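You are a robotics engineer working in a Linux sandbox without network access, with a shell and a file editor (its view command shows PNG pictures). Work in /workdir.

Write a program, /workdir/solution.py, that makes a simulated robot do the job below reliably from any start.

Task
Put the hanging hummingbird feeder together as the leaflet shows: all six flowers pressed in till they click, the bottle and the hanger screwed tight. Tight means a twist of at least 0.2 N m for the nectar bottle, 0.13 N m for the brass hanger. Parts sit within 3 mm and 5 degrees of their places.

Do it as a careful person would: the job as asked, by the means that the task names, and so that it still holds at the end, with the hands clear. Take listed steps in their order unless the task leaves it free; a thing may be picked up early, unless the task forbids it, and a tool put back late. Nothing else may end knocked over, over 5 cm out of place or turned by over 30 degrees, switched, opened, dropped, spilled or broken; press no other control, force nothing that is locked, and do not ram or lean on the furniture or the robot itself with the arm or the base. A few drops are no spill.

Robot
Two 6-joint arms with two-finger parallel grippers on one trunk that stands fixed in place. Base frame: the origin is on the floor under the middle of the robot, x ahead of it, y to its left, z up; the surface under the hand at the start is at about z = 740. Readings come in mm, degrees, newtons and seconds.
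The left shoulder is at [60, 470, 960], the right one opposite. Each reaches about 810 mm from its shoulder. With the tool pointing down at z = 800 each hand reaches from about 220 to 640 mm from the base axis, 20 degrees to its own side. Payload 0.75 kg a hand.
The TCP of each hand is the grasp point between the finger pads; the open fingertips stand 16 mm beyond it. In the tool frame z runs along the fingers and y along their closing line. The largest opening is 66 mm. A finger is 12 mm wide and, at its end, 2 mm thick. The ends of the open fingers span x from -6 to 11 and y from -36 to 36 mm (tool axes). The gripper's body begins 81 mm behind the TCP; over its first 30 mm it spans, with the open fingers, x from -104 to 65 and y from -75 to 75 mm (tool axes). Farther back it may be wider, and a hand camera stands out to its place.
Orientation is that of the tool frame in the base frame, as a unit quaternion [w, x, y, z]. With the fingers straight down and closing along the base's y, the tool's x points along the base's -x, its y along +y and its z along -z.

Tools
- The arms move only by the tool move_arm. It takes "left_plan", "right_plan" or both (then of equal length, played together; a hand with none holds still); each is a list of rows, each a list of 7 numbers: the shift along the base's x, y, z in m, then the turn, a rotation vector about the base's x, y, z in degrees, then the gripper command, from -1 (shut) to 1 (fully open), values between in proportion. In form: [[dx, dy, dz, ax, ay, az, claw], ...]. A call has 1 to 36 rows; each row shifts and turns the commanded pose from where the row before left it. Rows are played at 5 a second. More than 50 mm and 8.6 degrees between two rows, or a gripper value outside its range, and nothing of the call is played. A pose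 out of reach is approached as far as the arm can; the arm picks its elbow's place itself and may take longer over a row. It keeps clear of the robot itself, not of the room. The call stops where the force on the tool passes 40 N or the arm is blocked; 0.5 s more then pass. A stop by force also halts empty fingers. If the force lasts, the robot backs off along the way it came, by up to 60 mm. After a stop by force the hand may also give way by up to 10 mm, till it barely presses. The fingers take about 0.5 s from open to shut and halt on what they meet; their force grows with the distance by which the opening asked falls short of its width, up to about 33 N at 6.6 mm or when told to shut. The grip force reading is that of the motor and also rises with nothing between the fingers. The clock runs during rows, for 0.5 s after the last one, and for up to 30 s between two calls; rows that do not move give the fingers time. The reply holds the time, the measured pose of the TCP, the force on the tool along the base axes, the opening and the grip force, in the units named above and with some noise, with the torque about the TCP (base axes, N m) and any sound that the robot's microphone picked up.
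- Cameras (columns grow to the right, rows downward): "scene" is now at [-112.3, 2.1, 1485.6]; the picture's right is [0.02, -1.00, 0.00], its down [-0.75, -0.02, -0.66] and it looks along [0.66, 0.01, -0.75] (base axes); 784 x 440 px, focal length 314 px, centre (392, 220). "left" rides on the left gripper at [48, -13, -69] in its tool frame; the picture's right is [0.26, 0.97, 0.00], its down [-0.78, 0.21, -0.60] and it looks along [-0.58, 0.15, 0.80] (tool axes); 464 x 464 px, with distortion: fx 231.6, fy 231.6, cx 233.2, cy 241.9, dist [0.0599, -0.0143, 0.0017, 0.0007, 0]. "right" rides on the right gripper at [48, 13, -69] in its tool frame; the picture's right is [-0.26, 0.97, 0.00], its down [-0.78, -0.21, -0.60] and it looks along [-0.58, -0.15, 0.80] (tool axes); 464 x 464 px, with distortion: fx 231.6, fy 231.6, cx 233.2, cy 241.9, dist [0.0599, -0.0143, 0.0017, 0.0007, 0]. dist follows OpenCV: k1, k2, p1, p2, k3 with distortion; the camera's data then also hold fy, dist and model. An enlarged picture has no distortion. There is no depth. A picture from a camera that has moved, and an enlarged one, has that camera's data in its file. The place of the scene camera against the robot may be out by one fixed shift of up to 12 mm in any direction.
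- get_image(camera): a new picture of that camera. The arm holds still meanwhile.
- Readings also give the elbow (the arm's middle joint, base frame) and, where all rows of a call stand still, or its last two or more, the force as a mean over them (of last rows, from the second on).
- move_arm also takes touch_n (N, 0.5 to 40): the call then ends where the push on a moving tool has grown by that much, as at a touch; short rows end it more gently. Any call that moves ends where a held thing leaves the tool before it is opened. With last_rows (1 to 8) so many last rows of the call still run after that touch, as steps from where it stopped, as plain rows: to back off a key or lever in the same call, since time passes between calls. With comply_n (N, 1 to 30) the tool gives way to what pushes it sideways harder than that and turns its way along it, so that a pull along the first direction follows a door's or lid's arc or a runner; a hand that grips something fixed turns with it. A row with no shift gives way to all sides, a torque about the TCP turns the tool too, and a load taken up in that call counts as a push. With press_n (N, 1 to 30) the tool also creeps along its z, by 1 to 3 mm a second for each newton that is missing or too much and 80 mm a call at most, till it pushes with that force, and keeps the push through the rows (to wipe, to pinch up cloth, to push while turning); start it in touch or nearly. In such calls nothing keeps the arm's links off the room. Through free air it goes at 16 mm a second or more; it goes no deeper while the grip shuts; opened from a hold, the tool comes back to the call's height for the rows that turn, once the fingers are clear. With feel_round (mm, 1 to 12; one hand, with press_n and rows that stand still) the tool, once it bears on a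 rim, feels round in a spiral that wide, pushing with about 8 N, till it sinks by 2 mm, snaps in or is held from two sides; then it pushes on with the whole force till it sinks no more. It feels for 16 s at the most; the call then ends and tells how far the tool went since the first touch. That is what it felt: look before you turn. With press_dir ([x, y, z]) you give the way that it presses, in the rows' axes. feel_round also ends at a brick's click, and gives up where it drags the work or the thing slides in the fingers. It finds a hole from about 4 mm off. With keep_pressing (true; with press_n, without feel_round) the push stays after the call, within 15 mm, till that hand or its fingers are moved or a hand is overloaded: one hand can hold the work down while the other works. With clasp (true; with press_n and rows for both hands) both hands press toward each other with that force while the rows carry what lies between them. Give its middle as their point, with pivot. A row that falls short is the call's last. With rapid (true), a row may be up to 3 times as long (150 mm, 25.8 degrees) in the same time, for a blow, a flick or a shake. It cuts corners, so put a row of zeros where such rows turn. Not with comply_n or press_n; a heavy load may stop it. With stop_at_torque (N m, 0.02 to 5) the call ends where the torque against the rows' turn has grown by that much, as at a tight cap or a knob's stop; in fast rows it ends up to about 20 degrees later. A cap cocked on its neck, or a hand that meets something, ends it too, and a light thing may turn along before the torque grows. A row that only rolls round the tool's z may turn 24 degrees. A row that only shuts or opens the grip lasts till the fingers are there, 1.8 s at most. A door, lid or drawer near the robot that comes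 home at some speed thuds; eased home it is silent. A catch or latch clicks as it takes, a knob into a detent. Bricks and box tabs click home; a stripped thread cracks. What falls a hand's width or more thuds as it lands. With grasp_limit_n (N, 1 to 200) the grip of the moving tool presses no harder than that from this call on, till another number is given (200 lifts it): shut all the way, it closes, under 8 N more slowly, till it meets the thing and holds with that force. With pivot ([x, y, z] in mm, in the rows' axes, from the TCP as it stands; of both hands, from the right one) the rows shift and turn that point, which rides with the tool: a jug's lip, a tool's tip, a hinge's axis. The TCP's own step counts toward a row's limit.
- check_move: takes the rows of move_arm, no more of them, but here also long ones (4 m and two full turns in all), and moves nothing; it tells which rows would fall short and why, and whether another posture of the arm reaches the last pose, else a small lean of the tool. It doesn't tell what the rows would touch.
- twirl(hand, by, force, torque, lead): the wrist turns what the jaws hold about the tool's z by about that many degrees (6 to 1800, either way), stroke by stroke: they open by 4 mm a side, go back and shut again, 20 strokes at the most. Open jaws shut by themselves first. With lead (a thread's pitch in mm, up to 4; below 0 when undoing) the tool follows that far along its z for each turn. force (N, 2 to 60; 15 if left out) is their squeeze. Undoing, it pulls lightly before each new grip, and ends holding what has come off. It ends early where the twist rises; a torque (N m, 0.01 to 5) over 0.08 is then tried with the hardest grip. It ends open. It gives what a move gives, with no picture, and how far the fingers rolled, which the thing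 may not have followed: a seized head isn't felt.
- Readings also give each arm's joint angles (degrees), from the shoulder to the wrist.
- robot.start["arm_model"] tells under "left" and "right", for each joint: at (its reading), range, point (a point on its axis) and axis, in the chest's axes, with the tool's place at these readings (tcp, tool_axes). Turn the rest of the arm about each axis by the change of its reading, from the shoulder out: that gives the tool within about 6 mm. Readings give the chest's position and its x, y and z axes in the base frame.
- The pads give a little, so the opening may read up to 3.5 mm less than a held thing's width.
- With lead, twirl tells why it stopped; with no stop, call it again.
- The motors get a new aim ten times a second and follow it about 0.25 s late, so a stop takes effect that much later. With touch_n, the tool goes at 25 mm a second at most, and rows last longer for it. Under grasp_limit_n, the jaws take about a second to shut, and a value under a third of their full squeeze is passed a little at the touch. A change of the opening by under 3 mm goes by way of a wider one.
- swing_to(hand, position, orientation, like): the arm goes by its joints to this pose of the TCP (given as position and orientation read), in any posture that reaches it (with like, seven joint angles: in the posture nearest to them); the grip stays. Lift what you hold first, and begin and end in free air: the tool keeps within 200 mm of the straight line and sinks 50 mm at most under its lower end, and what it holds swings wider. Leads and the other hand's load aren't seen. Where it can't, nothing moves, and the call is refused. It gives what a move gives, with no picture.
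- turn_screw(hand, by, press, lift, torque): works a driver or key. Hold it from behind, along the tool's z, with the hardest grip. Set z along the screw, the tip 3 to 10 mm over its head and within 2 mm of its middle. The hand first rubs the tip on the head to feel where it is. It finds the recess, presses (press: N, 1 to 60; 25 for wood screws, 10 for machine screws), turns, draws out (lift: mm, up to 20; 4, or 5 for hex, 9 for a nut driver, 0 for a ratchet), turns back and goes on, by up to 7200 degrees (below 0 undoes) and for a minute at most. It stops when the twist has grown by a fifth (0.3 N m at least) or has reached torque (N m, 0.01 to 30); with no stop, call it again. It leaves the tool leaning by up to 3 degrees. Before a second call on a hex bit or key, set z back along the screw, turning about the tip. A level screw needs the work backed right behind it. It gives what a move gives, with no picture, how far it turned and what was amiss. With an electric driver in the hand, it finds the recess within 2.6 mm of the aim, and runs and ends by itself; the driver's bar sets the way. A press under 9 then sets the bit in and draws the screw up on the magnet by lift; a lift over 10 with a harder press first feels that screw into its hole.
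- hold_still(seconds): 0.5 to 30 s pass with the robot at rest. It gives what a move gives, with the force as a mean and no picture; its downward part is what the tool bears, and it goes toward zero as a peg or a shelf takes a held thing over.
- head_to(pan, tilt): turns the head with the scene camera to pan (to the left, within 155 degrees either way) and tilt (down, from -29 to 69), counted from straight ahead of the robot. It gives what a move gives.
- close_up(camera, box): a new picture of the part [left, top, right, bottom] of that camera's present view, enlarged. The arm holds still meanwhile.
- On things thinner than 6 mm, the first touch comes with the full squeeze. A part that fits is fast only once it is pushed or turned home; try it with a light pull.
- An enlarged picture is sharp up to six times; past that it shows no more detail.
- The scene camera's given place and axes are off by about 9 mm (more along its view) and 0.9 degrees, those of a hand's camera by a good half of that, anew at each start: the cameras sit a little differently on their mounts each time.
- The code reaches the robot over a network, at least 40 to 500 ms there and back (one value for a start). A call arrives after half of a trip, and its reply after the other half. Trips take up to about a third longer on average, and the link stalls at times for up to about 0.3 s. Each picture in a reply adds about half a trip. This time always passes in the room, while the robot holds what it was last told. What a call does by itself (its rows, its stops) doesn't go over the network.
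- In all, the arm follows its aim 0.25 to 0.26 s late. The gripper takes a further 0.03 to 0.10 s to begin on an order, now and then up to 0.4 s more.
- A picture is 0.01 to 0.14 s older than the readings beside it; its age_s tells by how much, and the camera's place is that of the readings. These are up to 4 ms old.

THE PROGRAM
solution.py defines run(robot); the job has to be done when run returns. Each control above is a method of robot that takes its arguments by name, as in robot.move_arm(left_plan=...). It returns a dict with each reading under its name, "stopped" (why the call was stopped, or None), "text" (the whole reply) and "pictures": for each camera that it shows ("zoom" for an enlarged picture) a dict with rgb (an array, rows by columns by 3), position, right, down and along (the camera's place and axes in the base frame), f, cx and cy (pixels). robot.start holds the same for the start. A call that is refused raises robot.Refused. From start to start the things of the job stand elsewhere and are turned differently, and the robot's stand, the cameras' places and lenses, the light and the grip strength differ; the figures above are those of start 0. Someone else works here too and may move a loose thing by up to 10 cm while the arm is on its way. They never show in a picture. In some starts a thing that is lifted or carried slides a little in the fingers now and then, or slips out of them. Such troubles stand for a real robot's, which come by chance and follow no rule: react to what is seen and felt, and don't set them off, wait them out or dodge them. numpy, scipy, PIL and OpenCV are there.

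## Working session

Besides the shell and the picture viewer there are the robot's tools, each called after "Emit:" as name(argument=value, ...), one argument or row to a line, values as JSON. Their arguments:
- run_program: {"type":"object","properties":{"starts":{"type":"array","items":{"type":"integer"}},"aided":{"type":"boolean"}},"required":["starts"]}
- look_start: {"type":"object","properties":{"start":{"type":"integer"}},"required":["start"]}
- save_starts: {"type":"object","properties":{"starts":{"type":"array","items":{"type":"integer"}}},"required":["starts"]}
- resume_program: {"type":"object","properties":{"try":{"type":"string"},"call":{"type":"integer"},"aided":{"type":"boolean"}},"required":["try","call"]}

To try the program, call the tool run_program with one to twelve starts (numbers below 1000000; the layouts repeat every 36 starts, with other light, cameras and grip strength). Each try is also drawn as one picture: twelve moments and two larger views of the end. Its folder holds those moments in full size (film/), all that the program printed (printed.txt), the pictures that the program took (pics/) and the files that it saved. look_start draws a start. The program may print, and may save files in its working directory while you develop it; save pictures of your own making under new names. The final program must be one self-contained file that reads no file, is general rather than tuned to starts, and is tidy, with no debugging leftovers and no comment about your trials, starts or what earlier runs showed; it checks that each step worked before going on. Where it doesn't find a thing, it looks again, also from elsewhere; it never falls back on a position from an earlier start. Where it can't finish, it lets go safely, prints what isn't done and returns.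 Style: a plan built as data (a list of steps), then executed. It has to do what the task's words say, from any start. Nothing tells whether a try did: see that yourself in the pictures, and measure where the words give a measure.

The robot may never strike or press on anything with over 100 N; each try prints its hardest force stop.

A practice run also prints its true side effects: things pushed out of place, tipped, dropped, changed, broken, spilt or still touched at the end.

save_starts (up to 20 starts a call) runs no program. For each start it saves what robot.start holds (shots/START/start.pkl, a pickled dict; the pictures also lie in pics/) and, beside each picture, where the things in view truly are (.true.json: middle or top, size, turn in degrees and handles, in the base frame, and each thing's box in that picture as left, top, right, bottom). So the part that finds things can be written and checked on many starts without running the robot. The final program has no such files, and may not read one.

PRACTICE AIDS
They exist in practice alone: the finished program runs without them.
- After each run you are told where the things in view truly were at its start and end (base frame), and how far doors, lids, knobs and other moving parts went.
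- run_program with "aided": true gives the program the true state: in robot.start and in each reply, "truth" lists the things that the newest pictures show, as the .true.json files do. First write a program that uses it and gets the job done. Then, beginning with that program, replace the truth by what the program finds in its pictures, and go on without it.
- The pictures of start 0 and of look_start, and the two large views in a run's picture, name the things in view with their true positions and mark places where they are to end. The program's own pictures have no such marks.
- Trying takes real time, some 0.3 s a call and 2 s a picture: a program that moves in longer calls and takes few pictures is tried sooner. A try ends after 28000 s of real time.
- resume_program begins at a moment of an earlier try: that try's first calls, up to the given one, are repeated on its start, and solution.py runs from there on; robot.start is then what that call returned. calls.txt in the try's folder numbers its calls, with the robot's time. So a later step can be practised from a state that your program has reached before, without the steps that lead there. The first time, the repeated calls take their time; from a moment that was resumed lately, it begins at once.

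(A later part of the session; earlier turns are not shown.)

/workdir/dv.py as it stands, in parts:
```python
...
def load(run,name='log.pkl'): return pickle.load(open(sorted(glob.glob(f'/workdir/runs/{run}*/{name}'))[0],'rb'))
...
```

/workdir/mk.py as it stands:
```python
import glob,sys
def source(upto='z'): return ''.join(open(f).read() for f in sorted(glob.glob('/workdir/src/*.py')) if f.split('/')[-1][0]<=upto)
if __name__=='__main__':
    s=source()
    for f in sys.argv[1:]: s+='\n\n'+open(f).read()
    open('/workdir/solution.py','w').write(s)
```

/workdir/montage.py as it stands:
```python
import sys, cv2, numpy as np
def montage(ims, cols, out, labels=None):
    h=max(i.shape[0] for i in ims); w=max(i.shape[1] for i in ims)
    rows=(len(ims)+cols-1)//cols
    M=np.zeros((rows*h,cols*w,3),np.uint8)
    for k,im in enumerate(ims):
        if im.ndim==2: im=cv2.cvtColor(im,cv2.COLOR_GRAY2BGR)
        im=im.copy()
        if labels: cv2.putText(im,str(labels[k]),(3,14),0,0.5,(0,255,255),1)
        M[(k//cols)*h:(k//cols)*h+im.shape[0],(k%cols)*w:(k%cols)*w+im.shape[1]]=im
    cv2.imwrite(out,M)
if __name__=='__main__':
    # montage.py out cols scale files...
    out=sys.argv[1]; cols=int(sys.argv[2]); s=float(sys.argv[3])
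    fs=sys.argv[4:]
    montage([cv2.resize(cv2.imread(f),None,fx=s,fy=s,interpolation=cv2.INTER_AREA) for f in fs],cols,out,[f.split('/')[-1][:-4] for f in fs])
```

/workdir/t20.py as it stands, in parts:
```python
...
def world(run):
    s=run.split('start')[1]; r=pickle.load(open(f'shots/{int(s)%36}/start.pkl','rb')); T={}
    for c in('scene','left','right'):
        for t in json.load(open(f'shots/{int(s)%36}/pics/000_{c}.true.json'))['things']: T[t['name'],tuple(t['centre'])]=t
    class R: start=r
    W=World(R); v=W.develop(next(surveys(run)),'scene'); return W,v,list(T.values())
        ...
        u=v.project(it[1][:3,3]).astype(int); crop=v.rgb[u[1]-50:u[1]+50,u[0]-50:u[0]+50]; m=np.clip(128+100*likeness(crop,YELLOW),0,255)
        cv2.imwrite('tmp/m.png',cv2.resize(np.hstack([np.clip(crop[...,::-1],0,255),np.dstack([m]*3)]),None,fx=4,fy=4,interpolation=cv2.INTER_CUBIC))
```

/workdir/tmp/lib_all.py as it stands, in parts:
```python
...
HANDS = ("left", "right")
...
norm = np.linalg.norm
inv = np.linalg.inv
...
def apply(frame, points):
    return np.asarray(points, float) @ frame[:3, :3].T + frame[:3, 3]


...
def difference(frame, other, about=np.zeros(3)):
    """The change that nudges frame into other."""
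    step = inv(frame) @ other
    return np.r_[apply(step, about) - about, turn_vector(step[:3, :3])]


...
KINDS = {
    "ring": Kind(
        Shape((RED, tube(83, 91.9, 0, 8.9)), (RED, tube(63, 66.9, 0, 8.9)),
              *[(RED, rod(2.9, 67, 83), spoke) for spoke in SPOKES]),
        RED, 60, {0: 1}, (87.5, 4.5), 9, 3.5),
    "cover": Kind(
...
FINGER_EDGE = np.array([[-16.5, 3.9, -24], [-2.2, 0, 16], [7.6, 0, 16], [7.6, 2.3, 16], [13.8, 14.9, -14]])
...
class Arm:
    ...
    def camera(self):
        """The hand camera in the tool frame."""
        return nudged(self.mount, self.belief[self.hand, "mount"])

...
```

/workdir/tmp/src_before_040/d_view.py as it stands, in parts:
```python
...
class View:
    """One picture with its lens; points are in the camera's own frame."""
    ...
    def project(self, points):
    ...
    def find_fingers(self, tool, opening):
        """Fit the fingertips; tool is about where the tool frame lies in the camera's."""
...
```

```bash
cd /workdir && cat > t30.py <<'EOF'
from dv import *
import lib_all, io
class U(pickle.Unpickler):
    def persistent_load(s,i):
        if i=='robot': return None
        a,b=i.split(':'); return KINDS[b] if a=='kind' else KINDS[b].shape if a=='shape' else getattr(lib_all,b)
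    def find_class(s,m,n):
        return getattr(lib_all,n) if hasattr(lib_all,n) and not m.startswith(('numpy','scipy','builtins','collections','copyreg','functools')) else super().find_class(m,n)
def state(p): return U(open(p,'rb')).load()
def states(run): return sorted(glob.glob(f'runs/{run}/state*.pkl'),key=lambda f:int(f.split('state')[-1][:-4]))
if __name__=='__main__':
  for r in sorted(glob.glob('runs/041_start*')):
    S=states(r[5:])
    for f in (S[1],S[-1]):
        A=state(f); A=A[0] if isinstance(A,tuple) else A; B=A.world.belief
        print(f[5:],'L',B['left','mount'],B['left','joints'],'R',B['right','mount'][:3])
EOF
python3 t30.py
```

```text
041_start36/state44.pkl L [ 1.05 -2.57  1.91  0.74 -0.16 -0.08] [-0.95  0.76 -0.86  1.31 -0.99  0.73] R [-4.67  3.57  6.13]
041_start36/state398.pkl L [ 1.13 -2.47  1.91  0.8  -0.21 -0.08] [-0.91  0.67 -0.76  1.6  -1.14  0.36] R [-4.87  3.77  6.08]
041_start38/state23.pkl L [-4.74  2.1   3.78 -0.27 -0.31  0.43] [ 0.14 -0.87  1.01  0.56  0.05 -1.27] R [-1.29 -1.99 -2.78]
041_start38/state769.pkl L [-4.53  2.09  3.64 -0.32 -0.44  0.44] [ 0.33 -0.37  0.7   0.57  0.04 -1.37] R [-1.29 -2.13 -2.8 ]
041_start39/state23.pkl L [ 0.66 -2.61 -3.6  -0.03  0.05 -0.44] [ 0.09  0.01  0.44  2.69  1.78 -1.1 ] R [ 0.66 -1.42  4.3 ]
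041_start39/state453.pkl L [ 0.82 -2.58 -3.74 -0.01 -0.03 -0.47] [-0.49 -0.06  0.24  3.42  2.1  -1.91] R [ 1.   -1.36  4.05]
041_start42/state23.pkl L [-4.56 -0.58 -3.67  0.15  0.14  0.12] [-0.73 -0.07  0.39  1.78 -0.39 -2.31] R [-3.14  0.85  9.06]
041_start42/state766.pkl L [-4.69 -0.43 -3.68  0.25  0.21  0.14] [-0.85 -0.09  0.36  1.72 -0.26 -2.51] R [-3.12  0.88  9.03]
041_start44/state23.pkl L [4.37 2.59 0.05 0.11 0.33 0.3 ] [-0.59 -0.63  1.38  0.68 -2.07  0.25] R [-2.44  1.27 -5.74]
041_start44/state226.pkl L [4.4  2.52 0.06 0.08 0.29 0.29] [-0.66 -0.1   0.4   0.78 -1.35  0.12] R [-2.54  1.25 -5.76]
041_start49/state23.pkl L [ 0.6   0.08 -0.59 -0.32  0.19  0.28] [ 1.18  0.02  0.46 -3.25 -1.23  4.22] R [ 1.01 -0.85 10.03]
041_start49/state708.pkl L [ 0.64  0.04 -0.6  -0.37  0.18  0.29] [ 1.03 -0.21  0.11 -3.02 -0.39  3.81] R [ 1.1  -0.99 10.1 ]
041_start50/state41.pkl L [ 1.33 -2.89  7.75 -0.13  0.1   0.2 ] [-1.36  0.38 -0.44  3.69 -1.36 -1.27] R [-7.03  6.44  3.78]
041_start50/state871.pkl L [ 1.3  -2.83  7.79 -0.07  0.12  0.23] [-1.16  0.34 -0.48  3.6  -1.4  -1.31] R [-6.37  6.29  2.57]
041_start51/state23.pkl L [-4.03  4.41  4.17 -0.13 -0.35 -0.55] [ 2.52 -1.28  1.99 -4.53 -0.8   1.06] R [ 1.59 -3.5   8.2 ]
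041_start51/state648.pkl L [-3.88  4.5   4.05 -0.1  -0.44 -0.59] [ 2.11 -0.49  0.65 -4.18  0.37  0.31] R [ 1.49 -3.62  8.11]
041_start52/state45.pkl L [ 2.62  5.41 -0.92 -0.05  0.33 -0.28] [ 0.54  0.55 -0.74 -1.2   1.38  4.09] R [-0.04  4.51 -3.14]
041_start52/state310.pkl L [ 2.68  5.52 -1.    0.    0.3  -0.32] [ 0.65  0.34 -0.39 -1.13  1.42  3.84] R [-0.36  4.69 -3.2 ]
041_start53/state44.pkl L [-3.17  4.05 -4.4   0.01 -0.56 -0.29] [-1.18  0.18 -0.07  3.13  0.19 -2.87] R [-1.53 -0.85  4.37]
041_start53/state386.pkl L [-3.13  4.05 -4.46  0.02 -0.57 -0.3 ] [-0.69  0.19 -0.15  3.17  0.21 -2.79] R [-0.54 -0.79  2.95]
041_start54/state23.pkl L [ -1.27   0.15 -12.25  -0.4   -0.36   0.8 ] [-0.08  0.91 -0.05 -0.85  0.62  1.03] R [ 2.01  3.84 13.99]
041_start54/state661.pkl L [-3.84 -1.75 -6.17 -0.29  0.2   0.36] [ 0.36  0.4  -0.72 -1.06  1.44  1.96] R [ 2.7   3.88 13.8 ]
041_start55/state23.pkl L [ -0.7    9.26 -16.13  -0.1   -0.08   0.11] [-0.46  0.31  2.21  3.39 -1.52 -1.72] R [ 3.2   2.51 12.02]
041_start55/state23.pkl L [ -0.7    9.26 -16.13  -0.1   -0.08   0.11] [-0.46  0.31  2.21  3.39 -1.52 -1.72] R [ 3.2   2.51 12.02]
```

```bash
cd /workdir && sed -n '/def learn(/,/def learn_fit/p' src/e_belief.py; sed -n '/^class View/,/def rays/p' src/d_view.py; sed -n '/def align/,/^    def [b-z]/p' src/d_view.py; cat > t31.py <<'EOF'
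from t30 import *
import json
from PIL import Image
def pic(f):
    d=json.load(open(f[:-3]+'json')); d['rgb']=np.array(Image.open(f).convert('RGB')); return d
def draw(v,tool,opening,col,im):
    for side in (-1,1):
        e=v.project(apply(tool,(FINGER_EDGE+[0,opening/2,0])*[1,side,1]))
        cv2.polylines(im,[np.round(e*16).astype(np.int32)],False,col,1,cv2.LINE_AA,4)
if __name__=='__main__':
  ims=[]
  for a in sys.argv[1:]:
    r,hand,ns=a.split(':'); r=r.replace('_','_start'); A=state(states(r)[1]); A=A[0] if isinstance(A,tuple) else A
    W=A.world; arm=W.arms[hand]; F=sorted(glob.glob(f'runs/{r}/pics/*_{hand}.png'))
    for n in ns.split(','):
        f=F[int(n)]; v=View(pic(f),hand,W.gains[hand]); im=np.clip(v.rgb*1.5,0,255).astype(np.uint8)[:,:,::-1].copy()
        fit=v.find_fingers(inv(arm.mount),65.9); fit2=v.find_fingers(inv(arm.camera()),65.9)
        print(f,difference(arm.mount,inv(fit.frame)),'%.2f'%fit.support,'| from belief',difference(arm.mount,inv(fit2.frame)),'%.2f'%fit2.support,'belief',W.belief[hand,'mount'][:3])
        draw(v,inv(arm.mount),65.9,(0,255,255),im); draw(v,fit.frame,65.9,(0,255,0),im); draw(v,inv(arm.camera()),65.9,(255,0,0),im); ims.append(im[100:400])
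  while len(ims)%3: ims.append(ims[0]*0)
  cv2.imwrite('tmp/m.png',np.vstack([np.hstack(ims[i:i+3]) for i in range(0,len(ims),3)]))
EOF
python3 t31.py 041_55:left:0,1,2,3,4,5 041_54:left:1,2,3
```

```text
    def learn(self, names, miss, noise, gate=40.0):
        """Take in that miss() should be zero, unless that is too much of a surprise."""
        before = self.mean.copy()
        for _ in range(2):
            value, slopes = self.slopes(names, miss)
            value = value + slopes @ (before - self.mean)
            weight = inv(slopes @ self.covariance @ slopes.T + noise)
            gain = self.covariance @ slopes.T @ weight
            self.mean = before - gain @ value
        if value @ weight @ value > gate:
            self.mean = before
            return False
        rest = np.eye(len(before)) - gain @ slopes
        self.covariance = rest @ self.covariance @ rest.T + gain @ noise @ gain.T
        return True

    def learn_fit(self, names, predict, fit, about, blur):
class View:
    """One picture with its lens; points are in the camera's own frame."""

    def __init__(self, picture, camera, gains=1.0):
        self.camera = camera
        self.rgb = picture["rgb"].astype(np.float32) * np.float32(gains)
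        self.size = np.array(self.rgb.shape[1::-1])
        self.focal = np.array([picture["f"], picture.get("fy", picture["f"])])
        self.centre = np.array([picture["cx"], picture["cy"]]) - 0.5
        self.lens = np.array(picture.get("dist", np.zeros(5)), float)
        axes = np.stack([picture["right"], picture["down"], picture["along"]], 1)
        self.reported = pose(picture["position"], Rotation.from_matrix(axes).as_matrix())
        self.blocked = np.zeros(self.rgb.shape[:2], np.uint8)

    def project(self, points):
        flat = points[..., :2] / np.maximum(points[..., 2:], 1.0)
        x, y = flat[..., 0], flat[..., 1]
        k1, k2, p1, p2, _ = self.lens
        r2 = np.minimum(x * x + y * y, 3.0)
        bend = np.stack([2 * p1 * x * y + p2 * (r2 + 2 * x * x),
                         p1 * (r2 + 2 * y * y) + 2 * p2 * x * y], -1)
        return (flat * (1 + k1 * r2 + k2 * r2 * r2)[..., None] + bend) * self.focal + self.centre

    def rays(self, pixels):
    def align(self, outline, placed, doubt, reach, close):
        """Pull an outline onto the picture's edges, which lie within reach (pixels).

        placed(change) is the pose for six small changes, whose prior covariance is doubt.
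        """
        prior, change = inv(doubt), np.zeros(6)
        blur = max(1.0, self.focal[0] / 700)
        spans = np.geomspace(max(reach, 3 * blur), 2.5 * blur, 4)
        for span in [*spans, spans[-1]]:
            points, normals, sides = outline(placed(change))
            if len(points) < 8:
                return Fit(placed(np.zeros(6)))
            pixels = self.project(apply(placed(change), points))
            offsets, found = self.edges(pixels, normals, sides, span)
            slopes = np.stack([((self.project(apply(placed(change + 0.01 * e), points)) - pixels)
                                * normals).sum(1) / 0.01 for e in np.eye(6)], 1)
            noise, step = max(span / 4, 0.6 * blur), np.zeros(6)
            for _ in range(5):
                weights = found / (1 + ((slopes @ step - offsets) / noise) ** 2) ** 2 / noise ** 2
                weights *= min(1.0, 60 / len(points))
                information = (slopes.T * weights) @ slopes
                step = np.linalg.solve(information + prior, (slopes.T * weights) @ offsets - prior @ change)
            change = change + step
        agree = found & (abs(slopes @ step - offsets) < max(1.2 * blur, close))
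        return Fit(placed(change), information, prior @ change, float(agree.mean()), int(agree.sum()))

    def refine(self, shape, frame, doubt, reach=3.0, others=()):
runs/041_start55/pics/000_left.png [-4.08  5.42 -5.    0.17  0.3  -0.88] 0.92 | from belief [-4.07  5.4  -5.    0.16  0.3  -0.88] 0.92 belief [ -0.7    9.26 -16.13]
runs/041_start55/pics/014_left.png [ -0.26  10.2  -16.5    0.34  -0.27   0.16] 0.76 | from belief [  0.07  10.65 -17.62   0.34  -0.31   0.24] 0.77 belief [ -0.7    9.26 -16.13]
runs/041_start55/pics/017_left.png [-4.01  5.47 -5.01  0.2   0.27 -0.86] 0.97 | from belief [-3.99  5.46 -5.01  0.2   0.26 -0.86] 0.97 belief [ -0.7    9.26 -16.13]
runs/041_start55/pics/019_left.png [-3.83  5.42 -5.02  0.16  0.17 -0.88] 0.98 | from belief [-3.8   5.4  -5.04  0.15  0.16 -0.88] 0.98 belief [ -0.7    9.26 -16.13]
runs/041_start55/pics/033_left.png [-4.01  5.41 -4.99  0.16  0.28 -0.83] 0.97 | from belief [-4.    5.4  -5.    0.15  0.27 -0.83] 0.97 belief [ -0.7    9.26 -16.13]
runs/041_start55/pics/036_left.png [ 0.22  3.56  2.43  0.27 -0.82 -0.19] 0.83 | from belief [-4.06  5.28 -4.93  0.1   0.31 -0.85] 0.91 belief [ -0.7    9.26 -16.13]
runs/041_start54/pics/014_left.png [ -0.81   0.64 -12.68  -0.14  -0.57   1.11] 0.77 | from belief [-3.72 -1.78 -5.95 -0.25  0.16  0.36] 0.88 belief [ -1.27   0.15 -12.25]
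runs/041_start54/pics/017_left.png [-4.19 -1.87 -5.76 -0.3   0.37  0.33] 1.00 | from belief [-4.12 -1.9  -5.77 -0.32  0.34  0.32] 1.00 belief [ -1.27   0.15 -12.25]
runs/041_start54/pics/019_left.png [-4.29 -1.84 -5.77 -0.28  0.43  0.32] 0.94 | from belief [-4.18 -1.85 -5.78 -0.29  0.38  0.32] 0.95 belief [ -1.27   0.15 -12.25]
```

View /workdir/tmp/m.png

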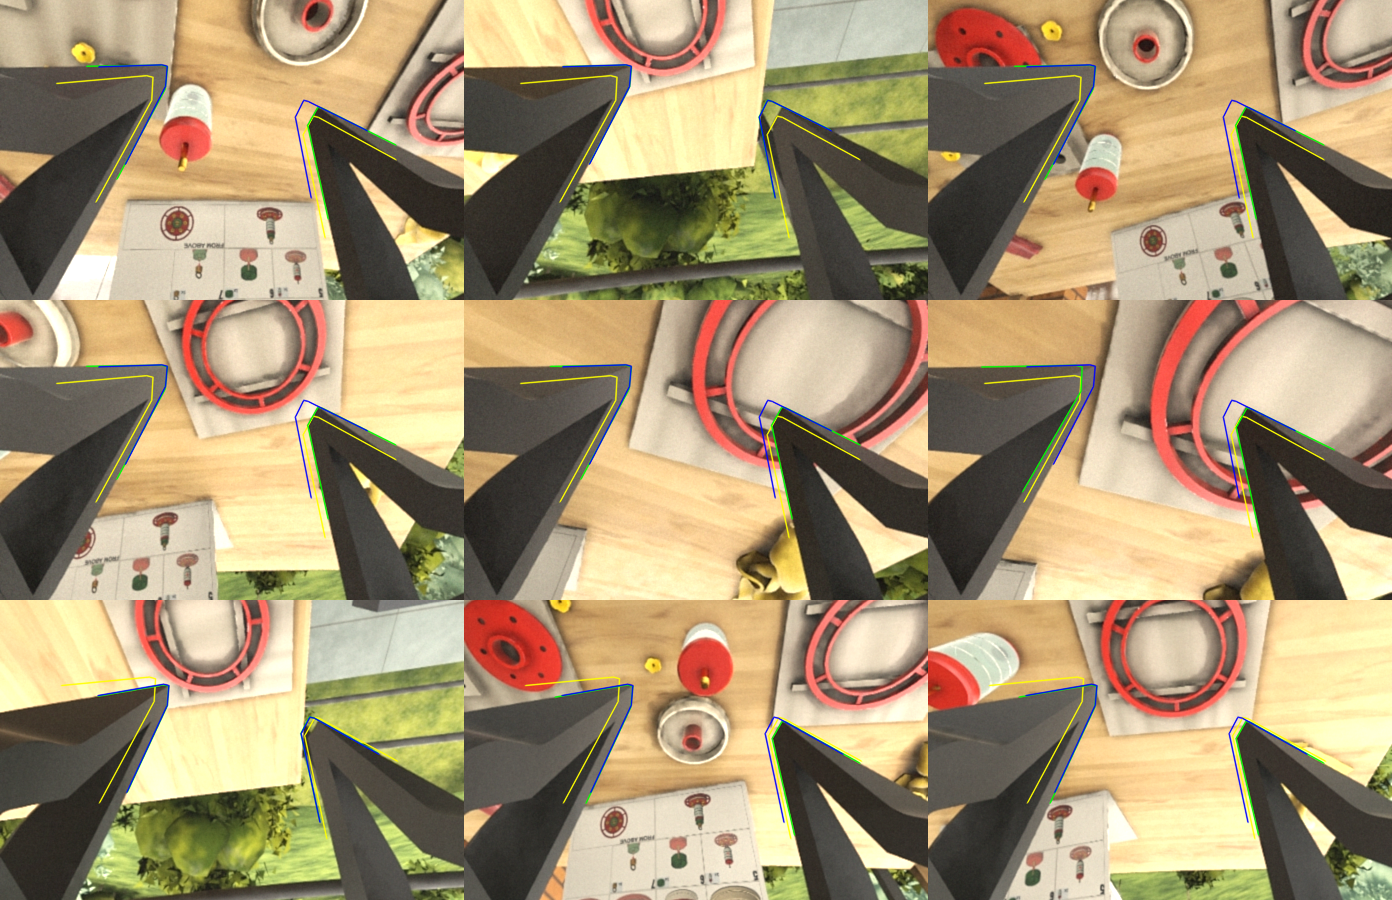

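```bash
cd /workdir && nproc && cat > t32.py <<'EOF'
from t31 import *
from multiprocessing import Pool
def one(a):
    r,hand=a; A=state(states(r)[1]); A=A[0] if isinstance(A,tuple) else A
    W=A.world; arm=W.arms[hand]; F=sorted(glob.glob(f'runs/{r}/pics/*_{hand}.png'))[:4]; R=[]
    for f in F:
        v=View(pic(f),hand,W.gains[hand]); fit=v.find_fingers(inv(arm.mount),65.9)
        R.append((fit.support,difference(arm.mount,inv(fit.frame))[:3]))
    m=np.median([x for s,x in R],axis=0)
    return f"{r[:3]}_{r[9:]} {hand[0]} "+' '.join(f'{s:.2f}/{norm(x-m):.1f}' for s,x in R)
if __name__=='__main__':
    J=[(r[5:],h) for r in sorted(glob.glob('runs/036_start*')+glob.glob('runs/041_start*')) for h in HANDS]
    with Pool(4) as p: L=p.map(one,J)
    for a,b in zip(L[::2],L[1::2]): print(a,'|',b[7:])
EOF
OMP_NUM_THREADS=1 python3 t32.py
```

```text
2
036_37 l 0.94/0.1 0.97/0.0 0.95/0.1 0.44/7.8 | r 1.00/0.0 0.94/0.2 0.97/0.0 0.86/0.4
036_40 l 0.98/0.2 0.97/0.1 0.95/0.1 0.98/0.1 | r 0.92/0.0 0.80/0.2 1.00/0.1 0.95/0.2
036_41 l 0.94/0.1 0.95/0.0 0.89/0.0 0.86/0.0 | r 1.00/0.0 0.89/0.5 0.98/0.1 0.97/0.1
036_43 l 0.98/0.1 0.89/0.2 0.94/0.2 0.82/0.2 | r 1.00/0.0 0.98/0.0 0.97/0.0 0.95/0.1
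036_44 l 0.89/0.1 0.92/0.2 0.97/0.1 0.94/0.1 | r 0.92/0.1 0.97/0.0 0.95/0.0 0.98/0.0
036_45 l 1.00/0.1 1.00/0.2 1.00/0.0 0.71/0.2 | r 0.98/0.0 0.80/9.3 0.91/0.0 0.98/0.0
036_46 l 0.95/0.1 0.86/0.5 0.91/0.1 0.95/0.1 | r 0.98/0.1 0.83/9.2 1.00/0.1 0.95/0.1
036_47 l 0.89/0.1 0.85/0.4 0.97/0.1 1.00/0.0 | r 0.94/0.2 0.95/0.2 0.97/0.1 0.94/0.2
036_48 l 0.95/0.1 1.00/0.1 0.97/0.1 0.88/0.1 | r 0.94/0.1 0.89/8.2 0.89/0.0 0.94/0.1
036_51 l 0.95/0.2 1.00/0.1 1.00/0.1 0.94/0.0 | r 0.97/0.0 0.88/0.3 0.92/0.0 0.92/0.2
041_36 l 0.94/0.4 0.92/0.0 0.97/0.1 0.74/0.4 | r 0.98/0.2 0.86/0.1 1.00/0.2 1.00/0.1
041_38 l 0.92/0.1 0.95/0.1 0.97/0.2 0.97/0.2 | r 1.00/0.1 0.89/0.1 0.98/0.1 1.00/0.1
041_39 l 0.97/0.0 0.97/0.0 0.97/0.1 0.94/0.1 | r 0.91/0.1 0.82/8.2 0.94/0.1 0.94/0.1
041_42 l 0.97/0.1 0.94/0.1 0.94/0.1 0.86/0.3 | r 1.00/0.0 0.89/0.1 0.97/0.0 0.97/0.1
041_44 l 0.89/0.1 0.92/0.2 0.95/0.1 0.98/0.1 | r 0.92/0.1 0.94/0.1 0.97/0.1 0.98/0.1
041_49 l 0.92/0.1 0.97/0.1 0.97/0.1 0.98/0.1 | r 0.98/0.2 0.94/0.2 0.97/0.1 0.82/0.1
041_50 l 0.97/0.0 0.92/0.1 0.97/0.2 0.50/1.2 | r 0.98/0.2 0.83/10.6 0.95/0.1 0.97/0.1
041_51 l 0.95/0.1 0.98/0.1 0.98/0.1 0.94/0.1 | r 0.98/0.0 0.89/0.3 0.91/0.0 0.91/0.1
041_52 l 0.94/0.1 0.95/0.0 0.91/0.0 0.97/0.0 | r 0.97/0.2 1.00/0.1 1.00/0.1 0.88/0.1
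041_53 l 0.97/0.0 0.98/0.1 1.00/0.1 0.88/0.2 | r 0.95/0.1 0.79/8.7 0.94/0.1 1.00/0.1
041_54 l 0.98/0.0 0.77/8.1 1.00/0.1 0.94/0.1 | r 0.67/0.2 0.83/8.6 0.92/0.2 1.00/0.1
041_55 l 0.92/0.2 0.76/13.0 0.97/0.1 0.98/0.1 | r 0.89/0.1 0.74/0.5 1.00/0.1 0.92/0.1
```

```bash
cd /workdir && cp -r src tmp/src_before_042 && cat t23.py; cat t24.py; cat exp/full.py; sed -n '/def pointing_down/,/^def /p;/def heading/,/^def /p;/def about_y/,/^def /p;/def swivel/,/^def /p' src/a_geom.py
```

```text
from fitshape import *
import re,lib_all,multiprocessing as mp
def chain(a):
    run,name,tilt,seed=a; rng=np.random.default_rng(seed); d='runs/'+run.replace('_','_start')
    cps=re.findall(r'CHECKPOINT (\d+) (\w+)',open(d+'/trace.txt').read()); cp=[c for c,n in cps if n==name][0]
    w,i=state(f'{d}/state{cp}.pkl'); W=w.world; P=w.planner; goal=w.goal(lib_all.PLAN[i])
    L=w.named(name,False)
    if not L: return f'{run} {name} STUCK unknown'
    p=L[rng.integers(len(L))]; home=p.middle()
    for _ in range(300):
        a=rng.uniform(0,360); at=home+about_z(a)@(rng.uniform(50,100),0,0)
        f=pose(at,about_z(rng.uniform(0,360))@about_y(tilt)@about_z(rng.uniform(0,72))); f=W.lowered(p.shape,shifted(f,at-apply(f,p.shape.middle)))
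        h=apply(f,p.shape.hull)
        if np.ptp(W.floor(h))<1 and h[:,0].min()>215 and all(o is p or o.shape.distance(apply(inv(o.frame()),h)).min()>3 for o in W.parts): break
    p.put(f,variance(1,1)); o=[f'{run} {name} {tilt} {np.round(p.middle()[:2]).astype(int)} h{heading(f[:3,2]):.0f}']
    for _ in range(6):
        m=P.move_toward(p,goal)
        if not m.part: m=P.unblock(p,goal)
        if not m.part: o.append('STUCK'); break
        o.append(f"{'' if m.part is p else m.part.name}{m.grasp.arm.hand[0]}{m.grasp.slant:.0f}")
        if m.stop is None: break
        m.part.put(W.lowered(m.part.shape,lib_all.squared(m.stop,m.stop if tilt_of(m.stop)>30 else np.eye(4))),variance(1,1))
    else: o.append('LOOP')
    return ' '.join(o)
if __name__=='__main__':
    runs=['029_0','029_2','029_6','028_4','028_9','028_11','028_8','026_7','026_15','026_12']
    J=[(r,n,t,k*100+j) for k,r in enumerate(runs) for j,(n,t) in enumerate([('flower',47),('flower',90),('flower',180),('flower',90),('hanger',111),('hanger',111),('moat',90),('bottle',90)])]
    with mp.Pool(2) as p: R=p.map(chain,J,1)
    print(len(R),'chains'); print('\n'.join(r for r in R if 'STUCK' in r or 'LOOP' in r or len(r.split(' h')[-1].split())>4))
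import t23
from t23 import *
runs=['029_0','029_2','029_6','028_4','028_9','028_11','028_8','026_7','026_15','026_12']
K=[('flower',47),('flower',90),('flower',180),('flower',90),('hanger',111),('hanger',111),('moat',90),('bottle',90)]
want=[(2,2),(1,1),(4,1),(3,2),(5,2)]
mt=lib_all.Planner.move_toward
def dbg(P,p,goal):
    m=mt(P,p,goal)
    if not m.part and P.ignored is None:
        W=P.world; G=P.grasps(p); near=sorted((round(o.shape.distance(apply(inv(o.frame()),p.middle()[None]))[0]),o.name) for o in W.parts if o is not p)[:2]
        print('   ',p.name,np.round(p.middle()),'grasps',[(g.arm.hand[0],round(g.slant),round(g.cost)) for g in G][:6],near,'slabs',[(round(s.aside(p.middle())),round(s.top[2,3]-740)) for s in W.slabs if -20<s.aside(p.middle())<40],'wall',W.wall_distance(p.middle()[None]).round(),flush=True)
    return m
lib_all.Planner.move_toward=dbg
with mp.Pool(2) as p: R=p.map(chain,[(runs[k],*K[j],k*100+j) for k,j in want],1)
print('\n'.join(R))
RESUME=None
def true_rel(R,p):
    T=[t for t in R.truth if p.name in t['name'].split()]; B=[t for t in R.truth if 'basin' in t['name'] or 'cover' in t['name'] and p.name not in('cover','ring','basin')]
    if not T or not B: return '?'
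    t=min(T,key=lambda t:norm(p.middle()-t['centre'])); d=np.array(t['centre'])-B[0]['centre']
    return f"r{norm(d[:2]):.0f}z{t['centre'][2]:.0f}t{t['tilt']}"
def run(robot):
    R=Rec(robot); install(R); first=0
    if RESUME:
        w,first=restore(R,RESUME)
        for a in w.arms: a.reply=robot.start
    else: w=Assembler(R)
    do=w.do; h=Assembler.height
    def height(s,p,st):
        v=h(s,p,st); say(f'   height {v:.1f} entry {st.entry} true {true_rel(R,p)}'); return v
    Assembler.height=height
    def rel():
        y={t['name'].split()[-1]:t['yaw'] for t in R.truth}; return f"rel {(y.get('bottle',0)-y.get('basin',0))%360:.0f}/{(y.get('hanger',0)-y.get('bottle',0))%360:.0f}"
    tw=Arm.twist
    def twist(a,*x): r=tw(a,*x); say('     twist',f'{x[3]:.0f} {a.torque():.2f}',rel()); return r
    Arm.twist=twist
    cf=Assembler.confirm
    def confirm(s,p,*x):
        if p.kind.screwed: say('     after',rel())
        return cf(s,p,*x)
    Assembler.confirm=confirm
    def step(st):
        k=next(i for i,x in enumerate(PLAN) if x is st); w.__dict__.pop('do'); checkpoint(R,(w,k),st.part); w.do=step
        n=ncall(R); ok=do(st); p=w.named(st.part,True)
        say(f"= {st.part} {'ok' if ok else 'FAILED'} {n}-{ncall(R)}",*[true_rel(R,q) for q in p]); return ok
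    w.do=step
    try: say('= left',[s.part for s in w.work(PLAN[first:])],f'cpu {time.process_time():.0f}')
    except Exception: say('= CRASH',traceback.format_exc()[-900:].replace('\n','\n= '))
def about_y(angle):
    c, s = np.cos(np.radians(angle)), np.sin(np.radians(angle))
    return np.array([[c, 0, s], [0, 1.0, 0], [-s, 0, c]])


def pose(position=(0, 0, 0), axes=np.eye(3)):
def heading(vector):
    return float(np.degrees(np.arctan2(vector[1], vector[0])))


def angle_between(a, b):
def pointing_down(yaw, tilt=0.0):
    """Tool axes with the camera looking toward yaw and the fingers tilted that way."""
    return about_z(yaw) @ about_y(180.0 - tilt)


class Kinematics:
    """Closed-form model of one arm; all six angles count right-handed."""

    LIMITS = np.array([[-174, 174], [-99, 70], [17, 172], [-174, 174], [8, 126], [-175, 175]])

    def __init__(self, model, chest):
        points = np.array(model["point"], float)
        self.shoulder = points[1] + chest
        upper = points[3] - points[1]
        self.upper = norm(upper)
        self.fore = norm(points[5] - points[3])
        self.hand = norm(np.array(model["tcp"]) - points[5])
        self.kink = angle_between(upper, UP) - model["at"][1]

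    def links(self, q):
        """Where the shoulder, the elbow and the wrist are."""
        upper, fore = (about_z(q[0]) @ about_y(q[1] + bend)[:, 2] for bend in (self.kink, q[2]))
        return np.cumsum([self.shoulder, upper * self.upper, fore * self.fore], axis=0)

    def tool(self, q):
        axes = about_z(q[0]) @ about_y(q[1] + q[2]) @ about_z(q[3]) @ about_y(q[4]) @ about_z(q[5])
        return pose(self.links(q)[2] + axes[:, 2] * self.hand, axes)

    def joints(self, tool):
        wrist = tool[:3, 3] - tool[:3, 2] * self.hand - self.shoulder
        cosine = (wrist @ wrist - self.upper ** 2 - self.fore ** 2) / (2 * self.upper * self.fore)
        bend = np.arccos(np.clip(cosine, -1, 1))
        lean = np.arctan2(norm(wrist[:2]), wrist[2]) - np.arctan2(
            self.fore * np.sin(bend), self.upper + self.fore * cosine)
        bend, lean, waist = np.degrees(bend), np.degrees(lean), heading(wrist)
        m = (about_z(waist) @ about_y(lean + bend)).T @ tool[:3, :3]
        return np.array([waist, lean - self.kink, bend + self.kink, heading(m[:, 2]),
                         np.degrees(np.arccos(np.clip(m[2, 2], -1, 1))),
                         heading([-m[2, 0], m[2, 1]])])

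    def limited(self, q, elbow=17.5):
        """The nearest joints within their ranges, the wrist drawn in till the elbow has this much bend."""
        if q[2] < elbow:
            reach, least = (self.links(joints)[2] - self.shoulder for joints in (q, (0, 0, elbow)))
            q = self.joints(shifted(self.tool(q), unit(reach) * norm(least) - reach))
        return np.clip(q, self.LIMITS[:, 0] + 0.5, self.LIMITS[:, 1] - 0.5)

    def slack(self, q):
        """Degrees left to the nearest joint limit; below zero the pose is out of reach."""
        return float(np.min([q - self.LIMITS[:, 0], self.LIMITS[:, 1] - q]))
```

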